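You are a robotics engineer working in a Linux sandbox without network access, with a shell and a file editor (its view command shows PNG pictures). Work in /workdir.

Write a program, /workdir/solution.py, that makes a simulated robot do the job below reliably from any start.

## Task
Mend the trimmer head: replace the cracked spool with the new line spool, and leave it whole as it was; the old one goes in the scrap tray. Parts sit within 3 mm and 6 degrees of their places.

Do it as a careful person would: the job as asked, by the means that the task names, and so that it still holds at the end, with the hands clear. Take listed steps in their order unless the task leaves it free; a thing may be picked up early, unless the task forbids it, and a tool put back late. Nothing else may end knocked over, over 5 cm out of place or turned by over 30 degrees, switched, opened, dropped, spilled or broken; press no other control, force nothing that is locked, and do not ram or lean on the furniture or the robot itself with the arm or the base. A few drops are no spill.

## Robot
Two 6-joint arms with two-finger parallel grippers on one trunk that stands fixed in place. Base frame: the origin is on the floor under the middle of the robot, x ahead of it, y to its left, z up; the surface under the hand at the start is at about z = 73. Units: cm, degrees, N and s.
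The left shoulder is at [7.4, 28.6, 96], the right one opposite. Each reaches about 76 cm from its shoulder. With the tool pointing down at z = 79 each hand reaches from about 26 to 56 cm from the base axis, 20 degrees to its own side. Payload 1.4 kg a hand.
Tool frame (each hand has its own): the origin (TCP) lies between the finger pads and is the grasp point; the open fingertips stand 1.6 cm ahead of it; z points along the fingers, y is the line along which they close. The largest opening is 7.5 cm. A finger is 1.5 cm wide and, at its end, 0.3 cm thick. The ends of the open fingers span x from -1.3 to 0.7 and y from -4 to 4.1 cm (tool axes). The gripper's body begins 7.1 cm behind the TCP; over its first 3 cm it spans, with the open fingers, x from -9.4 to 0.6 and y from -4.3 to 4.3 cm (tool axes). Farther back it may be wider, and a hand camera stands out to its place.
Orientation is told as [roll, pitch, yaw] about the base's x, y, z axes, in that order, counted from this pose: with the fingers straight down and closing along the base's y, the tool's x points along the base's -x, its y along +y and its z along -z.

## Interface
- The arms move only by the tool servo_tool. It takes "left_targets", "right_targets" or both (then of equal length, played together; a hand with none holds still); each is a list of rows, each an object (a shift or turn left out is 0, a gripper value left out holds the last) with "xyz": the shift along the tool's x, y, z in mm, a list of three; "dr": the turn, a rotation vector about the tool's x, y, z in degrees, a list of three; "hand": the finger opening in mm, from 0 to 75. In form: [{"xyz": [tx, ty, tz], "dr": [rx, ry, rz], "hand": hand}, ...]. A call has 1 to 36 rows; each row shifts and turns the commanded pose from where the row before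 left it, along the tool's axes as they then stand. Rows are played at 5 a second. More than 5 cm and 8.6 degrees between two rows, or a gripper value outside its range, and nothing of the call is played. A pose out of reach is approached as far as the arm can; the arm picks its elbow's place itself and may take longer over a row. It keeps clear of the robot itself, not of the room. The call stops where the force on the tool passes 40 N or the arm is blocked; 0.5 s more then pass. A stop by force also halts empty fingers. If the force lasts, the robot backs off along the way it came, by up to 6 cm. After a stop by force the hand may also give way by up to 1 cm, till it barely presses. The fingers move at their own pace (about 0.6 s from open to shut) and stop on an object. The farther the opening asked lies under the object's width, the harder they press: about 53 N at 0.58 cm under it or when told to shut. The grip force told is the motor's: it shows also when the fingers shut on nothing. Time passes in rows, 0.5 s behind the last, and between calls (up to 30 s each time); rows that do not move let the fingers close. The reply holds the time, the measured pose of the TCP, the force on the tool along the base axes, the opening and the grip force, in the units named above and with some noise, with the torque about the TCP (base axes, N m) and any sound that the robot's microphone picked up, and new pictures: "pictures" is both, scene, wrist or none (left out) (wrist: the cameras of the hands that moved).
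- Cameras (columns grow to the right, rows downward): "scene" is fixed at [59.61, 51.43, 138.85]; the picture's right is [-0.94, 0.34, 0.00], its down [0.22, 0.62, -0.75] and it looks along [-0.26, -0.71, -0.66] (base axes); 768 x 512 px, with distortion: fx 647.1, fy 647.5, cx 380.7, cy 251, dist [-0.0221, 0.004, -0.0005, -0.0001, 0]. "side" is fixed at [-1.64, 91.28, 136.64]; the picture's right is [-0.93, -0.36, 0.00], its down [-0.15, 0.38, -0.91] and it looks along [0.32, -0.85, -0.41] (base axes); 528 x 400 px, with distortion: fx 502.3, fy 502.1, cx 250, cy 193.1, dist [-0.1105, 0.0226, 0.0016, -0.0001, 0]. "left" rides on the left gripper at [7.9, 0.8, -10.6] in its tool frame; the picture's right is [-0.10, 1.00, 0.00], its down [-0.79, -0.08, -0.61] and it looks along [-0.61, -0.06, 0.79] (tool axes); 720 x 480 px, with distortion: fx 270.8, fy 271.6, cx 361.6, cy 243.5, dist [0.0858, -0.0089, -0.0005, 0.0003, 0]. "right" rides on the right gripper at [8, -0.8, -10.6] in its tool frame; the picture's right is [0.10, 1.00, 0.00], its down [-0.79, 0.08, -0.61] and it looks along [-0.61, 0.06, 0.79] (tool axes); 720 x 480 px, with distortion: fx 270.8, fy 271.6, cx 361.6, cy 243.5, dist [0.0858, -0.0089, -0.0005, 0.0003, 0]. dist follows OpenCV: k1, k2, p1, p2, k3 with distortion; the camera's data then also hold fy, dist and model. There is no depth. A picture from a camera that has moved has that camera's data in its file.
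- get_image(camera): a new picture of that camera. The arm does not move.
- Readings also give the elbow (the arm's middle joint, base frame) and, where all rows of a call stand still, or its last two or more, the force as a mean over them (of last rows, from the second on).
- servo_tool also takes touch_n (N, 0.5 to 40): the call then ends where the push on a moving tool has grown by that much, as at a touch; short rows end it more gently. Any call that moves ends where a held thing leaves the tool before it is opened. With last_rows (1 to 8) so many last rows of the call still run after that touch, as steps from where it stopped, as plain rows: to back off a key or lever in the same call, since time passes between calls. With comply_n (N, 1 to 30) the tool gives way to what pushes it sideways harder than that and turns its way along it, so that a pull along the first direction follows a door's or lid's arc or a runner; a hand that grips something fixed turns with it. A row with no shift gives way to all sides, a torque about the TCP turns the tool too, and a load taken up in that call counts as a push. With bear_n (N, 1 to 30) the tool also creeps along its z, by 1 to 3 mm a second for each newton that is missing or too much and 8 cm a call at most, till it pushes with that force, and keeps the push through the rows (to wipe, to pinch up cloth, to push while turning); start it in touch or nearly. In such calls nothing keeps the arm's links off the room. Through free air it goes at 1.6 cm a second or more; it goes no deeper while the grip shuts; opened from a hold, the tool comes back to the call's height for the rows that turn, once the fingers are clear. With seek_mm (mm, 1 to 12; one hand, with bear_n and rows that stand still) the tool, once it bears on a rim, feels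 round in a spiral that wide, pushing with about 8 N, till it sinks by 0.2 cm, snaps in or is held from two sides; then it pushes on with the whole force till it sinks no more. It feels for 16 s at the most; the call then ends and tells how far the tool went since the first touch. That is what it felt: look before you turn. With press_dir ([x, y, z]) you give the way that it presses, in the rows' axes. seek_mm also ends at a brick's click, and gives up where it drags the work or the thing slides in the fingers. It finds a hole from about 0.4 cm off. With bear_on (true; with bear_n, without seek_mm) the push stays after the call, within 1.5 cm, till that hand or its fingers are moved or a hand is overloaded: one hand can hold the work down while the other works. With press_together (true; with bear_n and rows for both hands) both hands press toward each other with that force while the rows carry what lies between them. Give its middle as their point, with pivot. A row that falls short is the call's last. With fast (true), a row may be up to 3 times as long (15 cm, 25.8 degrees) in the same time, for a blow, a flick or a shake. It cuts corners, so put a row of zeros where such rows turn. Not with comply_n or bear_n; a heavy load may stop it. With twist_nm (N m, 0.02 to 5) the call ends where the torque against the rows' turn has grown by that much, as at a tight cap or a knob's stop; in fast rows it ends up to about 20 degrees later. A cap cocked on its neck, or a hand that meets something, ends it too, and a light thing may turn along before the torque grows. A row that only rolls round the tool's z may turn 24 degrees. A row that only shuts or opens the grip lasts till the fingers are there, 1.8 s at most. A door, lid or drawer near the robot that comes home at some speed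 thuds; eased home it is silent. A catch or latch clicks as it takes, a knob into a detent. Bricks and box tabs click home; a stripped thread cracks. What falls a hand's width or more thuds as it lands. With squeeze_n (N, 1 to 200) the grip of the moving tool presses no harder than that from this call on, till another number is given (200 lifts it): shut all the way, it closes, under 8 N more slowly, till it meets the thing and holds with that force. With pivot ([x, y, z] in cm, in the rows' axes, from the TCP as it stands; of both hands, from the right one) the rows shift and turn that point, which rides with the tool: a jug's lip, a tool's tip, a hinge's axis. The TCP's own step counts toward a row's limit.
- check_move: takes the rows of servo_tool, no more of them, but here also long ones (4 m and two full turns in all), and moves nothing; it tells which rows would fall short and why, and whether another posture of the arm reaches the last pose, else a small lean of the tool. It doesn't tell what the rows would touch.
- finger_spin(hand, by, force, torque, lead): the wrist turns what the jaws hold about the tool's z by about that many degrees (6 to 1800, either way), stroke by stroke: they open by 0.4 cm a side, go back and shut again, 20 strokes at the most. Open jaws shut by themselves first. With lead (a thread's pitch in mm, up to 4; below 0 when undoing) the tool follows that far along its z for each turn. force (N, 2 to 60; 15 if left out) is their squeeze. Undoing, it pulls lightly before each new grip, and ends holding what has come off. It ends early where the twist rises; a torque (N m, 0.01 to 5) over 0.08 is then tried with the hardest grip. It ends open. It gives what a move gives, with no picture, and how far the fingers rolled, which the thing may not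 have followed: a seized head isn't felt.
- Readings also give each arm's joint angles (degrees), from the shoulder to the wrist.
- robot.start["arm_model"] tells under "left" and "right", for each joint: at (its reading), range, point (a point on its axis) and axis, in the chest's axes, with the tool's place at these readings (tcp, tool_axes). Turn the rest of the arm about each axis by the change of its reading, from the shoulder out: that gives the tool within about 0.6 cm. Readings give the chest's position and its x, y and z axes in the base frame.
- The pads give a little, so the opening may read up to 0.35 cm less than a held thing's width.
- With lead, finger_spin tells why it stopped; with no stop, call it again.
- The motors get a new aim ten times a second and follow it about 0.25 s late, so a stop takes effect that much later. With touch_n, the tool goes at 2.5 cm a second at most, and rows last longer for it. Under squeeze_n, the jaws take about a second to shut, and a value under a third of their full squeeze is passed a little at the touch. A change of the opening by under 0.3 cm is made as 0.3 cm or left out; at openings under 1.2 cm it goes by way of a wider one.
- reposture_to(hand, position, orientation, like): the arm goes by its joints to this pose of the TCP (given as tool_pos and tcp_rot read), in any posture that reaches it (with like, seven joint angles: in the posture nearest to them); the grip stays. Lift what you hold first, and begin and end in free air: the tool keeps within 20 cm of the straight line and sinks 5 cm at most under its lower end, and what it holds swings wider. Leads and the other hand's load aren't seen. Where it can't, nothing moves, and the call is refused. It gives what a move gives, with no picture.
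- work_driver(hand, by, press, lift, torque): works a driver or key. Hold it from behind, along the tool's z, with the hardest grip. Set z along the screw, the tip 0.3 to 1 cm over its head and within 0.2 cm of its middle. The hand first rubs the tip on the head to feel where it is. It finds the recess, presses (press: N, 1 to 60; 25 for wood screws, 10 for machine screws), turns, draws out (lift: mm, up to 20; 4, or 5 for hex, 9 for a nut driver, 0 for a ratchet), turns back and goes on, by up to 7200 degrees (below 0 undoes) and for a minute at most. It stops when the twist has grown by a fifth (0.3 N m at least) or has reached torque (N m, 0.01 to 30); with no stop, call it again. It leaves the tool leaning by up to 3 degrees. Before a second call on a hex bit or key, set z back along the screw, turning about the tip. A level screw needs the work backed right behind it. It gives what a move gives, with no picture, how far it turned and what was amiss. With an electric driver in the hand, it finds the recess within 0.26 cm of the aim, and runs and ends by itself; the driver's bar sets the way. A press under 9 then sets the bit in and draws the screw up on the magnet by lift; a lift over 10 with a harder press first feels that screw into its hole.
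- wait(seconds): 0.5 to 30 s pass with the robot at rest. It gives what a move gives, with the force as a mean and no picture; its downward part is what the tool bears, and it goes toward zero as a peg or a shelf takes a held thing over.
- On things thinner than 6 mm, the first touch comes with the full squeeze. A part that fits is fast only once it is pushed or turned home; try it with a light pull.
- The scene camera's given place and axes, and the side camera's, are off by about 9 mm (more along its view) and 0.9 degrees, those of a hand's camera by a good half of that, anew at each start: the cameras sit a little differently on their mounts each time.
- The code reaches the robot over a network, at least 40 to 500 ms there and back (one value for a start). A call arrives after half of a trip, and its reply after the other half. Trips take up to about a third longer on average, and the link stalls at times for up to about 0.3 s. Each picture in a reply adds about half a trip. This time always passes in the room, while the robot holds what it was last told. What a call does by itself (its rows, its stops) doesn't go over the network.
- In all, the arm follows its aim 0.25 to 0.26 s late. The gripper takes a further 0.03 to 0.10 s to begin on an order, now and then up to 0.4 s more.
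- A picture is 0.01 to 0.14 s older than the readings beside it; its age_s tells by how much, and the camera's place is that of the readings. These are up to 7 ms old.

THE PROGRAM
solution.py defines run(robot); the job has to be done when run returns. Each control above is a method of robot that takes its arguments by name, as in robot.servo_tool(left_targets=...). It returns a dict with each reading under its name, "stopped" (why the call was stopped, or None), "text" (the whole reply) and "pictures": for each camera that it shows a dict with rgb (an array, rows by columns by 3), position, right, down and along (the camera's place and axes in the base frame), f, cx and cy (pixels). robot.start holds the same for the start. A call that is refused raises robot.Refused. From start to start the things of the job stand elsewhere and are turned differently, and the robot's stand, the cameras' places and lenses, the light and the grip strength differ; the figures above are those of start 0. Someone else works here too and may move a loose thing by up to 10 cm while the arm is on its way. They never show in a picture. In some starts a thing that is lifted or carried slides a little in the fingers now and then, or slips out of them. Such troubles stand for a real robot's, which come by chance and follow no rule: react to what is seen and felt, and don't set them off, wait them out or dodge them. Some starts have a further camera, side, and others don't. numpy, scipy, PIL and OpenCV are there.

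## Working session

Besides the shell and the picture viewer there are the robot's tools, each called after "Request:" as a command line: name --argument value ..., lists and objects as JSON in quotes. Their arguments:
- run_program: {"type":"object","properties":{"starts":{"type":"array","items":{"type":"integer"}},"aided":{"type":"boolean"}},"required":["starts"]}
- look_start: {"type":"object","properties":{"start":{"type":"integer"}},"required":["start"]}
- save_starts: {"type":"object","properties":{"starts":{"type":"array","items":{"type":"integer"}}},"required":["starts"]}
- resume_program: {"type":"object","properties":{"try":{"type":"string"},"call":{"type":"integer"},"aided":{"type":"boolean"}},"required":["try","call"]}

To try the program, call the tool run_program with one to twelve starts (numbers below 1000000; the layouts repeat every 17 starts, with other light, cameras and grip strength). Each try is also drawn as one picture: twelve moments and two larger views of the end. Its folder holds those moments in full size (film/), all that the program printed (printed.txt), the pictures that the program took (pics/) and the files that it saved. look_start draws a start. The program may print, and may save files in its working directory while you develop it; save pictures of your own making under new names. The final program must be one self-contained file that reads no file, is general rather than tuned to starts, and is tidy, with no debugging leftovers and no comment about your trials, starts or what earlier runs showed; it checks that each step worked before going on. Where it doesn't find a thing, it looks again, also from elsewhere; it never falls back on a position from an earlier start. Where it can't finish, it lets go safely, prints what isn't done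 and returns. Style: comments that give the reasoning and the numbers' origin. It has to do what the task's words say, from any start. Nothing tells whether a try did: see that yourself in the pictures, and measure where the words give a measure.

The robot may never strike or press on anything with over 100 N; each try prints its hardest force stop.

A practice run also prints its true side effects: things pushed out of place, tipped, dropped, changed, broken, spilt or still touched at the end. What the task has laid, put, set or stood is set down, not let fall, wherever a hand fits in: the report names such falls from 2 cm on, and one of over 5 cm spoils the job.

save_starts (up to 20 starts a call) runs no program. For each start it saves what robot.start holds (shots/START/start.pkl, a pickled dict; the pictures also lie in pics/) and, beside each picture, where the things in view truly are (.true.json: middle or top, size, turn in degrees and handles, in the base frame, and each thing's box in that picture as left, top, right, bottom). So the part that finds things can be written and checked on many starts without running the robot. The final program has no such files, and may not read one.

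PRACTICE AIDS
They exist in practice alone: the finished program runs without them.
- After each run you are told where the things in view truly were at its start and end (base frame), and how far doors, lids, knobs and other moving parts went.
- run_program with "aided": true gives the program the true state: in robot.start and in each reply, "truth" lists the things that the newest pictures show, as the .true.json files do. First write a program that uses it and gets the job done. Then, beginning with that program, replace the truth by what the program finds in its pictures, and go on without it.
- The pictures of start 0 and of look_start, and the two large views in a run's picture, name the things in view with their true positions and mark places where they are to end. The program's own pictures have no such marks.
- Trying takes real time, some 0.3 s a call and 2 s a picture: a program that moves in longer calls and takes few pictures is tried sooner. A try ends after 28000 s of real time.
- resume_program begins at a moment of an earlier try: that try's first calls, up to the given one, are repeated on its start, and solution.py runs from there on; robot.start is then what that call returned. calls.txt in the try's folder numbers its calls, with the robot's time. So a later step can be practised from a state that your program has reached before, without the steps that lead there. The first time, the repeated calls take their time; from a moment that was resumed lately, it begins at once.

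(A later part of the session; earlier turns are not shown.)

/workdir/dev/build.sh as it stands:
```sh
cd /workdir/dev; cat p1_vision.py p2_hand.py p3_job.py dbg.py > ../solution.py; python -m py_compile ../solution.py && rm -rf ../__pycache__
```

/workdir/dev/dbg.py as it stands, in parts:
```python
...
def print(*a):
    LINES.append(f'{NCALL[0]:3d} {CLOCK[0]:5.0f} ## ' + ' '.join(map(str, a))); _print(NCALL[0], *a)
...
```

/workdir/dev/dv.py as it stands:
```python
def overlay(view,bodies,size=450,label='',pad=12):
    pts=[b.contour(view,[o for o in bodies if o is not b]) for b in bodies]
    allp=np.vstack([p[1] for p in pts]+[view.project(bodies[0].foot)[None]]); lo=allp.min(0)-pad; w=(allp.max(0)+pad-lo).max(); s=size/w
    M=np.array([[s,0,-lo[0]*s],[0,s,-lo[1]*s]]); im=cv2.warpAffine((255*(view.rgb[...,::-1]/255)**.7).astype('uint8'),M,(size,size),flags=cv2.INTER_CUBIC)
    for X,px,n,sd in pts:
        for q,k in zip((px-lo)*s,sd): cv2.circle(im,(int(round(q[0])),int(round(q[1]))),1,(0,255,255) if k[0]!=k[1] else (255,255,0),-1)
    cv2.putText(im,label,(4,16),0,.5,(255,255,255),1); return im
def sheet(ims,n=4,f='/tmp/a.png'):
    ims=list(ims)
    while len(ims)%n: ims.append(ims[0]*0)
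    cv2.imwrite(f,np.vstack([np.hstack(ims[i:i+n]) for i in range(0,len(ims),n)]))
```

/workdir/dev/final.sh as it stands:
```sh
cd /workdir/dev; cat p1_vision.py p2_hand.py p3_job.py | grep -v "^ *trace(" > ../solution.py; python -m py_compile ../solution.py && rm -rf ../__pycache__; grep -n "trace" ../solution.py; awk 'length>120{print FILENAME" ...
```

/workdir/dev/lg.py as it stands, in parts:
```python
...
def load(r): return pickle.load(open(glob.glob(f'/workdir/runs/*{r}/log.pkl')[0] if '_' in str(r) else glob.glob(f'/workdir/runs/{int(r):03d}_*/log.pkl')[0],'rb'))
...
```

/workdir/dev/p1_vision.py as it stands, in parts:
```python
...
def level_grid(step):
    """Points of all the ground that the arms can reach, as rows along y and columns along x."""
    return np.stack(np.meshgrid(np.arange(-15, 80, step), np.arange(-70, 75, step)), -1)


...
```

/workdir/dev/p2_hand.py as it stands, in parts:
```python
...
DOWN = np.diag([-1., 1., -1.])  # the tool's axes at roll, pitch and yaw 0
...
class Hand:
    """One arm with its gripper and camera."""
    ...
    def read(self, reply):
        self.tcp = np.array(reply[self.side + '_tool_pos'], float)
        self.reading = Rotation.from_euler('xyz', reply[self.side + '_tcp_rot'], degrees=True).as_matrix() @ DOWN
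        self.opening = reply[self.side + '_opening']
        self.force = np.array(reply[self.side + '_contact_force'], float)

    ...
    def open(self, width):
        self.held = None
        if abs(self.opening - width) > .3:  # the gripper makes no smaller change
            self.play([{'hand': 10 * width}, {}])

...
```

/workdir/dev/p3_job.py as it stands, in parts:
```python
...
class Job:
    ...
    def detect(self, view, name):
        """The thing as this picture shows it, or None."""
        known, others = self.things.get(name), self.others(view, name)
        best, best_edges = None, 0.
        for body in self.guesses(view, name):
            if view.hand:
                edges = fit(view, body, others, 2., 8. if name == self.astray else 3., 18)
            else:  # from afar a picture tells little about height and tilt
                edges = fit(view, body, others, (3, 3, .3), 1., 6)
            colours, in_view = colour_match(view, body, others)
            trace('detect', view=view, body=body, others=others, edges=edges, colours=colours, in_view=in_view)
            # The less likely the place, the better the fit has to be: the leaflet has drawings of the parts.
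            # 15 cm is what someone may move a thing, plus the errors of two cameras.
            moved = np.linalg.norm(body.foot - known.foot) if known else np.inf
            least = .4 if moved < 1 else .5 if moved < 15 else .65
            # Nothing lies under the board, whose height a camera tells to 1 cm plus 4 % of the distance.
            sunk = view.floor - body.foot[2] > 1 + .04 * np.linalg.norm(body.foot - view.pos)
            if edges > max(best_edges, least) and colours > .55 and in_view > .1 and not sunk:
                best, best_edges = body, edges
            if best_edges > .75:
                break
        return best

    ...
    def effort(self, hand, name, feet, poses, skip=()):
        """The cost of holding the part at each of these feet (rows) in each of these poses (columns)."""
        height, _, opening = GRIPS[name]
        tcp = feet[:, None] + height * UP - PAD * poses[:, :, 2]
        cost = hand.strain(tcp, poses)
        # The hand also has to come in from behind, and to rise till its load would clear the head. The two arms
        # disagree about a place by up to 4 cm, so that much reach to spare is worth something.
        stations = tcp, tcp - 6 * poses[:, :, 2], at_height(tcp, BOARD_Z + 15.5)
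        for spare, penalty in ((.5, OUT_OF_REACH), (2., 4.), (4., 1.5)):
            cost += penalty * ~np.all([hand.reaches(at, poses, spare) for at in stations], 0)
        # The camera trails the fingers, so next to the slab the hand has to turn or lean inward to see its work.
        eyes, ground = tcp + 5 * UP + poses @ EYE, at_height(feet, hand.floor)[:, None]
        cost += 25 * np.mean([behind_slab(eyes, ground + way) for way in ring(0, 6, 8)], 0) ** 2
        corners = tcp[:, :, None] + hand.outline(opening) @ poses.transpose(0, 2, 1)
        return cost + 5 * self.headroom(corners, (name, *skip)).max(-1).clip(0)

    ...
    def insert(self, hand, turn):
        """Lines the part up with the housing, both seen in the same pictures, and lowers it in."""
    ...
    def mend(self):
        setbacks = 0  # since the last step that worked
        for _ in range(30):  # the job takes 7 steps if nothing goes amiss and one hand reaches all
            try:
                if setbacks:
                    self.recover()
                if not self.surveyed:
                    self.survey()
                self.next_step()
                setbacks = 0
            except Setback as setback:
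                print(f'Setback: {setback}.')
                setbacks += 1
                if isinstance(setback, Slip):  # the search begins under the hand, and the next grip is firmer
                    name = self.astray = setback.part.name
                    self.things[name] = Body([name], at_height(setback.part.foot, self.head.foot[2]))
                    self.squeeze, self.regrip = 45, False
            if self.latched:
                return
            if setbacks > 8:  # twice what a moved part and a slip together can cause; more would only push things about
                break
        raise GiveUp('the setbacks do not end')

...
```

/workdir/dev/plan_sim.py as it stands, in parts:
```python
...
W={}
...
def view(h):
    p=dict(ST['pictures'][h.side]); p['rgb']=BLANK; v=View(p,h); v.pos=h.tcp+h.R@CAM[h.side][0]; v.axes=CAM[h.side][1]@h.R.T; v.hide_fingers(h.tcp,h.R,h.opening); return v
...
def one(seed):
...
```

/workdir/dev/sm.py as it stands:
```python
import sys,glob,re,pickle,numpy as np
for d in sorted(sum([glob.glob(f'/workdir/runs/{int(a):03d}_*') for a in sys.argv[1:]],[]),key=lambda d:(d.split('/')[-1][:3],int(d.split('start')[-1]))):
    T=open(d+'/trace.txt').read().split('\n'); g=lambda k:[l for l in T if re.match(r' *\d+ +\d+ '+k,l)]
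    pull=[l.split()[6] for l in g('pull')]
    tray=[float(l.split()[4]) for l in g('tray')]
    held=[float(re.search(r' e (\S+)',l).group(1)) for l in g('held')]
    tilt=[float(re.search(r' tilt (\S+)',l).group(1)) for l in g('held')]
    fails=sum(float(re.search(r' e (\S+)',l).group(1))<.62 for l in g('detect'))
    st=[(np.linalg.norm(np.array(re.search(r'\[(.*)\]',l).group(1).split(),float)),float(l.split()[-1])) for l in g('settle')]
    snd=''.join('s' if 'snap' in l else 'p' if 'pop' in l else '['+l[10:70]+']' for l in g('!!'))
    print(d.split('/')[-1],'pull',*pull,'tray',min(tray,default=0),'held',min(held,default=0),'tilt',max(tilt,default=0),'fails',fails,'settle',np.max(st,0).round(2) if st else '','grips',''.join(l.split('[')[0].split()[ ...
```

```bash
cd /workdir/dev; sed -i 's/cost += 25 \* np.mean(\[behind_slab(eyes, ground + way) for way in ring(0, 6, 8)\], 0) \*\* 2/cost += 3 * sum(behind_slab(eyes, ground + way) for way in ring(0, 6, 8))/' p3_job.py; grep -n "behind_slab" p3_job.py; (time python plan_sim.py 0 240) 2>&1 | cut -c1-230
```

```text
297:        cost += 3 * sum(behind_slab(eyes, ground + way) for way in ring(0, 6, 8))
Counter({'ok': 239, 'the setbacks do not end': 1})
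146 the setbacks do not end -33 [ 21. -29.] [ 19. -52.] [ 47. -12.] (14, 26, 43) [5, 9, 30] (np.float64(0.5), 'right', array([ 42., -29.,  94.]), -11, 'cracked spool') 0.0 7.2 (np.float64(0.09), 'housing') coR knR crR neR 18
208 ok -44 [ 28. -25.] [ 14. -49.] [ 43. -13.] (21, 21, 39) [11, 5, 27] (0,) 0.5 -0.5 (np.float64(0.21), 'housing') coR knR crR neR knR coR coR 0

real	8m12.894s
user	15m49.070s
sys	0m13.873s
```

```bash
cd /workdir/dev; python - <<'E'
s=open('p3_job.py').read()
a=s[s.index("            # Nothing lies under the board"):s.index("            if edges > max(best_edges, least)")]
b='''            # Nothing lies lower than the bench, 1.2 cm under the board, and heights err by 0.5 cm plus 4 % of the range.
            sunk = view.floor - body.foot[2] > 1.7 + .04 * np.linalg.norm(body.foot - view.pos)
'''
s=s.replace(a,b); open('p3_job.py','w').write(s)
E
cat > /tmp/d4.py <<'E'
import sys; sys.path.insert(0,'/workdir/dev')
from plan_sim import *
_p=Hand.play
def p(h,rows,**o):
    a=W['lf']; r=_p(h,rows,**o)
    if W['lf']<min(a,5): print(W['seq'],h.side,h.tcp,Rotation.from_matrix(h.R@DOWN).as_euler('xyz',degrees=True),round(W['lf'],1),(h.tcp-W['c'])@W['R'])
    return r
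Hand.play=p
for s in map(int,sys.argv[1:]): r=one(s); print(W['c'],W['leaf'])
E
python /tmp/d4.py 208; python - <<'E'
import pickle,numpy as np,json,glob
R=pickle.load(open('/tmp/plan.pkl','rb')); print(np.sort([r['lf'] for r in R])[:20], np.sort([r['slab'] for r in R])[:20])
for f in glob.glob('/workdir/shots/11/pics/*.true.json'):
    j=json.load(open(f))
    for t in (j if isinstance(j,list) else j.get('things',[])):
        if 'leaflet' in t['name']: print(t)
E
```

```text
['coR', 'knR', 'crR', 'ne'] right [ 14.1 -52.3  87.8] [  0.  20. -90.] -0.5 [ 11.5 -26.5  13.6]
[ 23.  -24.8  74.2] [ 41.  -50.6  74.2]
[-0.5  2.2  3.5  3.6  5.2  5.5  5.7  5.9  6.   6.1  6.2  6.3  6.3  6.4
  6.5  6.6  6.7  6.8  6.9  7.1] [0.  0.5 1.  1.1 1.1 1.2 1.2 1.2 1.2 1.3 1.3 1.4 1.4 1.5 1.5 1.5 1.5 1.5
 1.5 1.5]
{'name': 'trimmer head leaflet', 'centre': [39.0, 54.0, 86.3], 'size': [42.0, 19.3, 26.5], 'yaw': -48.0, 'tilt': 0, 'foot_top_z': [73.0, 99.5], 'box': [98, 39, 276, 170]}
{'name': 'trimmer head leaflet', 'centre': [39.0, 54.0, 86.3], 'size': [42.0, 19.3, 26.5], 'yaw': -48.0, 'tilt': 0, 'foot_top_z': [73.0, 99.5], 'box': [14, 172, 243, 516]}
{'name': 'trimmer head leaflet', 'centre': [39.0, 54.0, 86.3], 'size': [42.0, 19.3, 26.5], 'yaw': -48.0, 'tilt': 0, 'foot_top_z': [73.0, 99.5], 'box': [541, 168, 756, 504]}
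{'name': 'trimmer head leaflet', 'centre': [39.0, 54.0, 86.3], 'size': [42.0, 19.3, 26.5], 'yaw': -48.0, 'tilt': 0, 'foot_top_z': [73.0, 99.5], 'box': [285, -22, 757, 432]}
```

```bash
cd /workdir/dev; sh final.sh; python - <<'E'
s=open('p3_job.py').read()
a="            # Nothing lies lower than the bench, 1.2 cm under the board, and heights err by 0.5 cm plus 4 % of the range.\n"
b="            # Nothing lies below the bench, 1.2 cm under the board. Heights err by 0.5 cm plus 4 % of the range.\n"
s=s.replace(a,b)
a="            if setbacks > 8:  # twice what a moved part and a slip together can cause; more would only push things about\n"
b="            if setbacks > 8:  # a moved part and a slip together cause half as many; to go on would only do harm\n"
assert a in s; s=s.replace(a,b)
open('p3_job.py','w').write(s)
E
echo ---; sh final.sh; sh build.sh
```

```text
../solution.py: 839 121
---
```

Request:
run_program --starts '[164,181,198,160,161,162,163,165,166,167,168,169]'

```text
start 164: the program ran to its end; ended at 283 s after 190 calls; force stops 0; side effects: none; picture: runs/033_start164/film.png
truly, at the start (base frame, cm): trimmer head middle [23.7, 21.3, 77.4], turned -34.0 degrees; new line spool middle [38.0, 15.3, 76.2], turned -60.0 degrees; bump knob middle [23.8, 21.3, 81.8], turned -35.0 degrees; head cover middle [23.7, 21.3, 81.0], turned -34.0 degrees; scrap tray top [12.5, 49.0, 74.6], turned 134.0 degrees; trimmer head leaflet middle [39.0, 54.0, 86.3], turned -48.0 degrees; trimmer head board middle [22.2, 28.1, 73.6], turned -46.0 degrees; scrap tray middle [12.5, 49.0, 75.6], turned -46.0 degrees
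truly, at the end (base frame, cm): trimmer head middle [23.7, 21.3, 77.4], turned -34.0 degrees; new line spool middle [23.7, 21.2, 79.6], turned -60.0 degrees; bump knob middle [23.7, 21.2, 81.8], turned -34.0 degrees; head cover middle [23.7, 21.3, 81.0], turned -34.0 degrees; scrap tray top [12.5, 49.0, 74.6], turned 134.0 degrees; trimmer head leaflet middle [39.0, 54.0, 86.3], turned -48.0 degrees; scrap tray middle [12.5, 49.0, 75.6], turned -46.0 degrees; trimmer head board middle [22.2, 28.1, 73.6], turned -46.0 degrees
8 Looking for the tray from elsewhere.
190 The head is mended and the old spool is in the tray.

start 181: the program ran to its end; ended at 311 s after 215 calls; force stops 0; side effects: none; picture: runs/033_start181/film.png
truly, at the start (base frame, cm): trimmer head middle [23.7, 21.3, 77.4], turned -34.0 degrees; new line spool middle [38.0, 15.3, 76.2], turned -60.0 degrees; bump knob middle [23.8, 21.3, 81.8], turned -35.0 degrees; head cover middle [23.7, 21.3, 81.0], turned -34.0 degrees; scrap tray top [12.5, 49.0, 74.6], turned 134.0 degrees; trimmer head leaflet middle [39.0, 54.0, 86.3], turned -48.0 degrees; trimmer head board middle [22.2, 28.1, 73.6], turned -46.0 degrees; scrap tray middle [12.5, 49.0, 75.6], turned -46.0 degrees
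truly, at the end (base frame, cm): trimmer head middle [23.8, 21.3, 77.4], turned -34.0 degrees; new line spool middle [23.7, 21.3, 79.6], turned -73.0 degrees; bump knob middle [23.7, 21.2, 81.8], turned -35.0 degrees; head cover middle [23.8, 21.3, 81.0], turned -34.0 degrees; cracked spool middle [11.4, 50.5, 76.6], turned 55.0 degrees; scrap tray top [12.5, 49.0, 74.6], turned 134.0 degrees; trimmer head leaflet middle [39.0, 54.0, 86.3], turned -48.0 degrees; scrap tray middle [12.5, 49.0, 75.6], turned -46.0 degrees; trimmer head board middle [22.2, 28.1, 73.6], turned -46.0 degrees
8 Looking for the tray from elsewhere.
64 Setback: there is no place in reach for the cover.
215 The head is mended and the old spool is in the tray.

start 198: the program ran to its end; ended at 302 s after 171 calls; force stops 0; side effects: none; picture: runs/033_start198/film.png
truly, at the start (base frame, cm): trimmer head middle [23.7, 21.3, 77.4], turned -34.0 degrees; new line spool middle [38.0, 15.3, 76.2], turned -60.0 degrees; bump knob middle [23.8, 21.3, 81.8], turned -35.0 degrees; head cover middle [23.7, 21.3, 81.0], turned -34.0 degrees; scrap tray top [12.5, 49.0, 74.6], turned 134.0 degrees; trimmer head leaflet middle [39.0, 54.0, 86.3], turned -48.0 degrees; trimmer head board middle [22.2, 28.1, 73.6], turned -46.0 degrees; scrap tray middle [12.5, 49.0, 75.6], turned -46.0 degrees
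truly, at the end (base frame, cm): trimmer head middle [23.8, 21.3, 77.4], turned -34.0 degrees; new line spool middle [23.7, 21.3, 79.6], turned -60.0 degrees; bump knob middle [23.7, 21.2, 81.8], turned -35.0 degrees; head cover middle [23.8, 21.3, 81.0], turned -35.0 degrees; cracked spool middle [11.8, 50.5, 76.6], turned 56.0 degrees; scrap tray top [12.5, 49.0, 74.6], turned 134.0 degrees; trimmer head leaflet middle [39.0, 54.0, 86.3], turned -48.0 degrees; scrap tray middle [12.5, 49.0, 75.6], turned -46.0 degrees; trimmer head board middle [22.2, 28.1, 73.6], turned -46.0 degrees
171 The head is mended and the old spool is in the tray.

start 160: the program ran to its end; ended at 298 s after 195 calls; force stops 0; side effects: none; picture: runs/033_start160/film.png
truly, at the start (base frame, cm): trimmer head middle [31.7, 6.4, 77.4], turned -102.0 degrees; new line spool middle [43.5, -19.6, 76.2], turned -106.0 degrees; bump knob middle [31.7, 6.4, 81.8], turned -102.0 degrees; head cover middle [31.7, 6.4, 81.0], turned -102.0 degrees; scrap tray top [44.1, 25.9, 74.6], turned 87.0 degrees; scrap tray middle [44.1, 25.9, 75.6], turned -93.0 degrees; trimmer head board middle [35.4, 4.3, 73.6], turned -93.0 degrees; trimmer head leaflet middle [66.3, -1.6, 86.3], turned -88.0 degrees
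truly, at the end (base frame, cm): trimmer head middle [31.7, 6.4, 77.4], turned -102.0 degrees; new line spool middle [31.8, 6.4, 79.6], turned -76.0 degrees; bump knob middle [31.8, 6.4, 81.8], turned -102.0 degrees; head cover middle [31.7, 6.4, 81.0], turned -102.0 degrees; cracked spool middle [43.6, 25.7, 76.6], turned -75.0 degrees; scrap tray top [44.1, 25.9, 74.6], turned 87.0 degrees; scrap tray middle [44.1, 25.9, 75.6], turned -93.0 degrees
146 Setback: the cover slipped from the fingers.
195 The head is mended and the old spool is in the tray.

start 161: the program ran to its end; ended at 322 s after 184 calls; force stops 0; side effects: none; picture: runs/033_start161/film.png
truly, at the start (base frame, cm): trimmer head middle [39.2, 2.1, 77.4], turned -68.0 degrees; new line spool middle [34.2, -23.8, 76.2], turned 89.0 degrees; bump knob middle [39.2, 2.1, 81.8], turned -68.0 degrees; head cover middle [39.2, 2.1, 81.0], turned -68.0 degrees; scrap tray top [40.3, 24.4, 74.6], turned 89.0 degrees; trimmer head board middle [32.5, 2.5, 73.6], turned -91.0 degrees; scrap tray middle [40.3, 24.4, 75.6], turned -91.0 degrees; trimmer head leaflet middle [62.6, -1.3, 86.3], turned -88.0 degrees
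truly, at the end (base frame, cm): trimmer head middle [39.2, 2.1, 77.4], turned -68.0 degrees; new line spool middle [39.2, 2.1, 79.6], turned 110.0 degrees; bump knob middle [39.2, 2.0, 81.8], turned -68.0 degrees; head cover middle [39.2, 2.1, 81.0], turned -67.0 degrees; cracked spool middle [39.9, 25.6, 76.6], turned -38.0 degrees; scrap tray top [40.3, 24.4, 74.6], turned 89.0 degrees; scrap tray middle [40.3, 24.4, 75.6], turned -91.0 degrees
184 The head is mended and the old spool is in the tray.

start 162: the program ran to its end; ended at 279 s after 178 calls; force stops 0; side effects: none; picture: runs/033_start162/film.png
truly, at the start (base frame, cm): trimmer head middle [31.1, -6.8, 77.4], turned -102.0 degrees; new line spool middle [44.6, -25.4, 76.2], turned 129.0 degrees; bump knob middle [31.1, -6.8, 81.8], turned -102.0 degrees; head cover middle [31.1, -6.8, 81.0], turned -102.0 degrees; scrap tray top [44.6, 15.6, 74.6], turned 89.0 degrees; trimmer head board middle [36.8, -6.3, 73.6], turned -91.0 degrees; scrap tray middle [44.6, 15.6, 75.6], turned -91.0 degrees; trimmer head leaflet middle [67.3, -0.5, 86.3], turned -89.0 degrees
truly, at the end (base frame, cm): trimmer head middle [31.2, -6.8, 77.4], turned -102.0 degrees; new line spool middle [31.1, -6.8, 79.6], turned 159.0 degrees; bump knob middle [31.2, -6.7, 81.8], turned -101.0 degrees; head cover middle [31.2, -6.8, 81.0], turned -102.0 degrees; cracked spool middle [44.3, 15.8, 76.6], turned -82.0 degrees; scrap tray top [44.6, 15.6, 74.6], turned 89.0 degrees; scrap tray middle [44.6, 15.6, 75.6], turned -91.0 degrees
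178 The head is mended and the old spool is in the tray.

start 163: the program ran to its end; ended at 422 s after 237 calls; force stops 0; side effects: none; picture: runs/033_start163/film.png
truly, at the start (base frame, cm): trimmer head middle [36.1, 2.9, 77.4], turned -115.0 degrees; new line spool middle [38.5, -23.6, 76.2], turned -153.0 degrees; bump knob middle [36.1, 2.9, 81.8], turned -115.0 degrees; head cover middle [36.1, 2.9, 81.0], turned -115.0 degrees; scrap tray top [47.8, 23.6, 74.6], turned 90.0 degrees; trimmer head board middle [40.3, 1.6, 73.6], turned -90.0 degrees; scrap tray middle [47.8, 23.6, 75.6], turned -90.0 degrees
truly, at the end (base frame, cm): trimmer head middle [36.1, 2.9, 77.4], turned -115.0 degrees; new line spool middle [36.1, 3.0, 79.6], turned -90.0 degrees; bump knob middle [36.1, 2.9, 81.8], turned -115.0 degrees; head cover middle [36.1, 2.9, 81.0], turned -115.0 degrees; cracked spool middle [47.8, 23.9, 76.6], turned -125.0 degrees; scrap tray top [47.8, 23.6, 74.6], turned 90.0 degrees; scrap tray middle [47.8, 23.6, 75.6], turned -90.0 degrees
69 Setback: no hand reaches the cover and a place for it.
237 The head is mended and the old spool is in the tray.

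start 165: the program ran to its end; ended at 360 s after 192 calls; force stops 0; side effects: none; picture: runs/033_start165/film.png
truly, at the start (base frame, cm): trimmer head middle [29.5, -6.5, 77.4], turned -117.0 degrees; new line spool middle [26.3, -31.5, 76.2], turned -179.0 degrees; bump knob middle [29.5, -6.5, 81.8], turned -117.0 degrees; head cover middle [29.5, -6.5, 81.0], turned -117.0 degrees; scrap tray top [43.2, 15.9, 74.6], turned 88.0 degrees; trimmer head board middle [34.9, -5.7, 73.6], turned -92.0 degrees; scrap tray middle [43.2, 15.9, 75.6], turned -92.0 degrees; trimmer head leaflet middle [64.1, 0.3, 86.3], turned -91.0 degrees
truly, at the end (base frame, cm): trimmer head middle [29.5, -6.5, 77.4], turned -117.0 degrees; new line spool middle [29.6, -6.5, 79.6], turned -179.0 degrees; bump knob middle [29.5, -6.6, 81.8], turned -117.0 degrees; head cover middle [29.5, -6.5, 81.0], turned -117.0 degrees; cracked spool middle [43.3, 16.1, 76.6], turned -85.0 degrees; scrap tray top [43.2, 15.9, 74.6], turned 88.0 degrees; scrap tray middle [43.2, 15.9, 75.6], turned -92.0 degrees
65 Setback: the cracked spool slipped from the fingers.
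192 The head is mended and the old spool is in the tray.

start 166: the program ran to its end; ended at 374 s after 197 calls; force stops 0; side effects: none; picture: runs/033_start166/film.png
truly, at the start (base frame, cm): trimmer head middle [41.2, -4.7, 77.4], turned -111.0 degrees; new line spool middle [47.2, -25.5, 76.2], turned 30.0 degrees; bump knob middle [41.2, -4.7, 81.8], turned -111.0 degrees; head cover middle [41.2, -4.7, 81.0], turned -111.0 degrees; scrap tray top [53.8, 21.5, 74.6], turned 91.0 degrees; trimmer head board middle [46.5, -0.6, 73.6], turned -89.0 degrees; scrap tray middle [53.8, 21.5, 75.6], turned -89.0 degrees
truly, at the end (base frame, cm): trimmer head middle [41.2, -4.7, 77.4], turned -111.0 degrees; new line spool middle [41.3, -4.7, 79.6], turned 51.0 degrees; bump knob middle [41.3, -4.6, 81.8], turned -112.0 degrees; head cover middle [41.2, -4.7, 81.0], turned -111.0 degrees; cracked spool middle [53.5, 21.6, 76.6], turned -81.0 degrees; scrap tray top [53.8, 21.5, 74.6], turned 91.0 degrees
70 Looking for the tray from elsewhere.
73 Setback: the tray was not beside the hand.
98 Setback: the new spool slipped from the fingers.
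197 The head is mended and the old spool is in the tray.

start 167: the program ran to its end; ended at 300 s after 183 calls; force stops 0; side effects: none; picture: runs/033_start167/film.png
truly, at the start (base frame, cm): trimmer head middle [34.3, -7.4, 77.4], turned -71.0 degrees; new line spool middle [35.2, -29.9, 76.2], turned 24.0 degrees; bump knob middle [34.3, -7.4, 81.8], turned -71.0 degrees; head cover middle [34.3, -7.4, 81.0], turned -71.0 degrees; scrap tray top [37.1, 17.0, 74.6], turned 91.0 degrees; trimmer head board middle [30.1, -5.1, 73.6], turned -89.0 degrees; scrap tray middle [37.1, 17.0, 75.6], turned -89.0 degrees; trimmer head leaflet middle [62.3, -14.4, 86.3], turned -93.0 degrees
truly, at the end (base frame, cm): trimmer head middle [34.3, -7.4, 77.4], turned -71.0 degrees; new line spool middle [34.2, -7.4, 79.6], turned 54.0 degrees; bump knob middle [34.2, -7.4, 81.8], turned -71.0 degrees; head cover middle [34.3, -7.4, 81.0], turned -68.0 degrees; cracked spool middle [36.8, 17.2, 76.6], turned -50.0 degrees; scrap tray top [37.1, 17.0, 74.6], turned 91.0 degrees; scrap tray middle [37.1, 17.0, 75.6], turned -89.0 degrees
183 The head is mended and the old spool is in the tray.

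start 168: the program ran to its end; ended at 313 s after 185 calls; force stops 0; side effects: none; picture: runs/033_start168/film.png
truly, at the start (base frame, cm): trimmer head middle [45.8, 0.3, 77.4], turned -107.0 degrees; new line spool middle [57.9, -24.2, 76.2], turned -37.0 degrees; bump knob middle [45.8, 0.3, 81.8], turned -107.0 degrees; head cover middle [45.8, 0.3, 81.0], turned -107.0 degrees; scrap tray top [57.5, 25.4, 74.6], turned 92.0 degrees; trimmer head board middle [50.7, 3.2, 73.6], turned -88.0 degrees; scrap tray middle [57.5, 25.4, 75.6], turned -88.0 degrees
truly, at the end (base frame, cm): trimmer head middle [45.8, 0.3, 77.4], turned -107.0 degrees; new line spool middle [45.8, 0.3, 79.6], turned -23.0 degrees; bump knob middle [45.9, 0.3, 81.8], turned -107.0 degrees; head cover middle [45.8, 0.3, 81.0], turned -107.0 degrees; cracked spool middle [57.3, 25.2, 76.6], turned -88.0 degrees; scrap tray top [57.5, 25.4, 74.6], turned 92.0 degrees
86 Setback: the new spool was not where it had been.
185 The head is mended and the old spool is in the tray.

start 169: the program ran to its end; ended at 287 s after 185 calls; force stops 0; side effects: none; picture: runs/033_start169/film.png
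truly, at the start (base frame, cm): trimmer head middle [30.8, -6.0, 77.4], turned -83.0 degrees; new line spool middle [30.3, -22.3, 76.2], turned -163.0 degrees; bump knob middle [30.8, -6.0, 81.8], turned -83.0 degrees; head cover middle [30.8, -6.0, 81.0], turned -83.0 degrees; scrap tray top [45.7, 15.9, 74.6], turned 90.0 degrees; scrap tray middle [45.7, 15.9, 75.6], turned -90.0 degrees; trimmer head board middle [38.1, -6.1, 73.6], turned -90.0 degrees; trimmer head leaflet middle [68.3, 0.3, 86.3], turned -90.0 degrees
truly, at the end (base frame, cm): trimmer head middle [30.8, -6.0, 77.4], turned -83.0 degrees; new line spool middle [30.9, -6.0, 79.6], turned -153.0 degrees; bump knob middle [30.9, -6.0, 81.8], turned -90.0 degrees; head cover middle [30.8, -6.0, 81.0], turned -83.0 degrees; cracked spool middle [45.6, 16.4, 76.6], turned -63.0 degrees; scrap tray top [45.7, 15.9, 74.6], turned 90.0 degrees; scrap tray middle [45.7, 15.9, 75.6], turned -90.0 degrees
115 Setback: the knob was not where it had been.
185 The head is mended and the old spool is in the tray.
```

```bash
cd /workdir/dev; python sm.py 33 | cut -c1-135; grep -E "cracked|tray" ../runs/033_start164/trace.txt | tail -12 | cut -c1-140; for s in 163 181; do echo == $s; grep -vE "detect" ../runs/033_start$s/trace.txt | head -12 | cut -c1-140; done; cat wd.py | head -20
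```

```text
033_start160 pull 8.4 tray 0.77 held 0.69 tilt 1.77 fails 47 settle [0.12 0.74] grips lllrrlll aligns 6 p[!! None stopped in row 7 (lef
033_start161 pull 9.1 tray 0.65 held 0.63 tilt 1.32 fails 38 settle [0.11 0.83] grips lllrlll aligns 7 ps The head is mended and the ol
033_start162 pull 9.8 tray 0.41 held 0.65 tilt 0.9 fails 37 settle [0.11 0.8 ] grips rrlrrrr aligns 6 ps The head is mended and the old
033_start163 pull 12.0 tray 0.79 held 0.67 tilt 1.44 fails 221 settle [0.16 1.37] grips lrrlrrrr aligns 6 ps Setback: no hand reaches t
033_start164 pull 8.0 tray 0.15 held 0.3 tilt 10.8 fails 18 settle [0.21 1.3 ] grips lllllll aligns 6 ps Looking for the tray from else
033_start165 pull 13.7 tray 0.65 held 0.62 tilt 1.82 fails 48 settle [0.2  0.86] grips rrllrrrr aligns 6 p[!! None stopped in row 8 (le
033_start166 pull 12.6 tray 0.53 held 0.61 tilt 2.9 fails 51 settle [0.1  0.92] grips rrlrrrrr aligns 6 p[!! None stopped in row 4 (rig
033_start167 pull 9.0 tray 0.41 held 0.19 tilt 4.94 fails 57 settle [0.24 1.24] grips rrlrrrr aligns 8 ps The head is mended and the ol
033_start168 pull 13.5 tray 0.36 held 0.61 tilt 1.38 fails 60 settle [0.16 2.93] grips rrlrrrrr aligns 6 ps Setback: the new spool was 
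033_start169 pull 8.3 tray 0.65 held 0.65 tilt 1.88 fails 75 settle [0.11 0.77] grips rrlrrrrr aligns 6 ps Setback: the knob was not wh
033_start181 pull 10.9 tray 0.21 held 0.6 tilt 2.09 fails 57 settle [0.24 1.46] grips lllllll aligns 6 ps Looking for the tray from els
033_start198 pull 10.9 tray 0.31 held 0.79 tilt 0.99 fails 0 settle [0.25 0.89] grips lllllll aligns 6 ps The head is mended and the ol
 80   119 closed cracked spool [23.53 20.69 81.45] 3.11 F [0.6 0.7 3. ]
 83   122 held #106 left cracked spool 1 [23.49 20.68 81.6 ] tilt 1.17 e 0.86 c  v  
 83   122 place 5.64 tray [11.62 51.5  74.39] 90
 87   127 held #111 left cracked spool 1 [21.49 42.64 89.58] tilt 1.05 e 0.88 c  v  
 87   127 tray #112 0.83 [12.   49.25] -40 None
 87   127 place 8.49 tray [11.17 50.6  74.29] 90
 89   131 held #116 left cracked spool 1 [11.55 52.87 89.61] tilt 0.53 e 0.74 c  v  
 89   131 tray #117 0.82 [11.55 50.15] -46 None
 89   131 place 5.41 tray [10.87 51.58 74.29] 90
 96   145 detect #126 left cracked spool 1 [10.89 51.69 74.46] tilt 1.16 e 0.78 c 0.99 v 0.98 
 96   145 tray #127 0.87 [11.55 50.15] -46 None
190   283 ## The head is mended and the old spool is in the tray.
== 163
  5     0 lookout tcp [30.56  8.46 97.39] rpy [  0.  -5. -20.] middle [36.57  3.19 74.15] cost -10.11
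  8     9 tray #7 0.79 [45.75 24.5 ] -84 None
  8     9 grip cover left [  0.   0. -40.] 1000.0
  9     9 lookout tcp [36.56 10.97 97.2 ] rpy [  0.  -5. -90.] middle [30.43  0.89 74.2 ] cost -10.63
 12    15 lookout tcp [34.19 19.74 96.97] rpy [  0.   0. -10.] middle [41.71 17.   73.97] cost -11.12
 15    21 lookout tcp [36.   30.5  97.37] rpy [ 0.  0. 20.] middle [43.42 36.6  74.37] cost -10.93
 18    26 lookout tcp [31.73 45.43 96.94] rpy [ 0.  0. 50.] middle [35.11 54.43 73.94] cost -11.28
 21    30 lookout tcp [11.7  59.45 96.94] rpy [ 0.  5. 90.] middle [19.   65.71 73.94] cost -10.95
 24    34 lookout tcp [ 0.79 59.54 96.94] rpy [  0.   0. 110.] middle [-0.6  67.42 73.94] cost -11.07
 27    38 lookout tcp [ 9.47 49.7  94.94] rpy [-0.  5. 40.] middle [ 9.65 50.68 73.94] cost -10.45
 30    43 lookout tcp [21.32 42.86 94.94] rpy [  0.   0. 100.] middle [22.09 43.5  73.94] cost -9.52
 33    48 lookout tcp [26.   30.   94.94] rpy [  0.   5. -10.] middle [27.   30.   73.94] cost -11.8
== 181
  5     0 lookout tcp [25.77 26.99 96.97] rpy [  0.   0. -30.] middle [24.47 21.2  73.89] cost -7.95
  8    10 tray #7 0.35 [33.15  2.  ] -40 None
  8    10 tray #8 0.31 [24.15 21.8 ] -90 None
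  8    10 tray #10 0.47 [22.35 -6.1 ] -46 None
  8    10 tray #12 0.65 [11.55 49.25] -42 None
  8    10 tray #14 0.48 [12.  47.9] -48 None
  8    10 ## Looking for the tray from elsewhere.
  9    10 tray #16 0.61 [12.  48.8] -50 None
 10    10 tray #18 0.5 [12.   48.35] -48 None
 11    10 lookout tcp [36.56 10.97 96.93] rpy [  0.   0. -60.] middle [30.43  0.89 73.93] cost -10.42
 13    21 tray #21 0.26 [ 46.65 -10.6 ] 36 None
 14    21 lookout tcp [35.45 24.3  96.93] rpy [  0.   0. -10.] middle [41.71 17.   73.93] cost -11.43
from lg import *
from multiprocessing import Pool
def job(d):
    L=pickle.load(open(d+'/log.pkl','rb')); out=[]; seen=set()
    for i,e in enumerate(L):
        if e[0] in('detect','held','tray') and e[1]['id'] not in seen:
            seen.add(e[1]['id']); v=mkview(L,e[1]); b=v.truth.get('trimmer head board')
            if not b: continue
            tones=tone(cv2.GaussianBlur(v.rgb,(0,0),1.2))
            g=at_height(level_grid(1.5),BOARD_Z); px=v.project(g); sh=v.shows(px,g); t=v.pixel(px,tones)
            q=np.abs((g-b['centre'])@about(2,b['yaw']))[...,:2]; on=(q<np.array(b['size'][:2])/2-2).all(-1)
            ok=sh&on&(np.abs(t[...,0]-.6*t[...,1])<.13)&(t[...,0]+t[...,1]>.2)
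            if ok.sum()<20: continue
            area=np.linalg.norm(g-v.pos,axis=-1)
            out.append(dict(run=d.split('/')[-1],i=i,cam=v.hand.side if v.hand else str(v.rgb.shape[0]),true=np.median(t[ok],0),t=t[sh].astype('f2'),xy=g[sh][:,:2].astype('f2'),dist=area[sh].astype('f2'),box=np.pad(np.ones((g.shape[0]-23,40),bool),((15,8),(12,g.shape[1]-52)))[sh]))
    return out
R=sum(Pool(2).map(job,sorted(glob.glob('/workdir/runs/01[4-8]_*'))),[])
pickle.dump(R,open('/tmp/wd.pkl','wb')); print(len(R))
```

```bash
cd /workdir/dev; head -8 ../runs/033_start163/trace.txt | cut -c1-140; grep -E "tray #|##" ../runs/033_start166/trace.txt | cut -c1-100; grep -E "tray #|##" ../runs/033_start181/trace.txt | sed -n 7,14p | cut -c1-100; python lg.py 033_start163 c 7 && cp /tmp/a.png /tmp/b.png
```

```text
  4     0 detect #1 left housing 4 [36.06  2.36 74.37] tilt 2.41 e 0.86 c 0.97 v 0.98 
  4     0 detect #2 left new spool 1 [ 40.69 -23.25  73.95] tilt 0.67 e 1.0 c 0.89 v 1.0 
  5     0 lookout tcp [30.56  8.46 97.39] rpy [  0.  -5. -20.] middle [36.57  3.19 74.15] cost -10.11
  8     9 detect #6 left housing 4 [36.24  2.83 74.26] tilt 0.81 e 0.88 c 0.96 v 1.0 
  8     9 tray #7 0.79 [45.75 24.5 ] -84 None
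  8     9 grip cover left [  0.   0. -40.] 1000.0
  9     9 lookout tcp [36.56 10.97 97.2 ] rpy [  0.  -5. -90.] middle [30.43  0.89 74.2 ] cost -10.63
 11    15 detect #10 left housing 4 [36.22  3.14 73.93] tilt 0.44 e 0.88 c 0.93 v 1.0 
  8    12 tray #7 0.56 [53.4  18.65] 6 None
  8    12 tray #8 0.76 [52.95 20.45] 82 None
 70   134 tray #96 0.53 [52.95 22.25] 0 None
 70   134 ## Looking for the tray from elsewhere.
 73   138 tray #100 0.62 [52.95 20.9 ] 82 None
 73   138 ## Setback: the tray was not beside the hand.
 76   142 tray #105 0.67 [53.85 20.9 ] -92 None
 78   147 tray #110 0.83 [53.85 21.8 ] -92 None
 85   163 tray #160 0.75 [53.4 21.8] -92 None
 98   198 ## Setback: the new spool slipped from the fingers.
197   374 ## The head is mended and the old spool is in the tray.
  9    10 tray #16 0.61 [12.  48.8] -50 None
 10    10 tray #18 0.5 [12.   48.35] -48 None
 13    21 tray #21 0.26 [ 46.65 -10.6 ] 36 None
 16    25 tray #24 0.31 [23.7  20.45] 34 None
 19    29 tray #27 0.21 [24.15 22.25] -46 None
 22    32 tray #30 0.64 [12.9 49.7] -40 None
 64    86 ## Setback: there is no place in reach for the cover.
113   157 tray #224 0.85 [12.   49.25] -42 None
```

View /tmp/b.png

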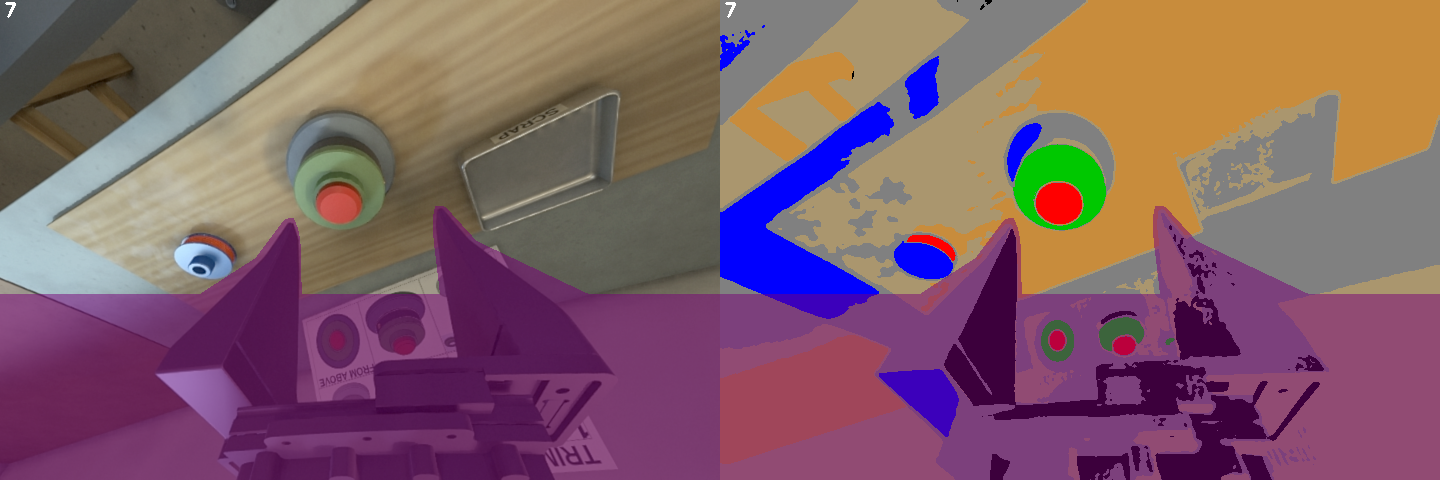

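```bash
cd /workdir/dev; python - <<'E'
from lg import *
M=level_grid(1.); ims=[]
for r in ('033_start163','033_start181','033_start164','033_start198','033_start166','033_start168','033_start167','033_start162'):
    L=load(r); ws=[e for e in L if e[0]=='wood']; ws=[e for e in ws if len(e[2])>1]
    e=ws[0]; w=np.unpackbits(e[1])[:M.shape[0]*M.shape[1]].reshape(M.shape[:2])
    im=cv2.resize(w*200,None,fx=4,fy=4,interpolation=0); im=cv2.cvtColor(im,8); f=e[2][2]
    cv2.circle(im,(int((f[0]+15.5)*4),int((f[1]+70.5)*4)),20,(0,255,0),1); cv2.putText(im,r[-3:]+' %.1f'%e[2][0],(4,16),0,.6,(0,255,255),1); ims.append(im[:,:340])
cv2.imwrite('/tmp/a.png',np.vstack([np.hstack(ims[:4]),np.hstack(ims[4:])]))
E
```

```text
(no output)
```

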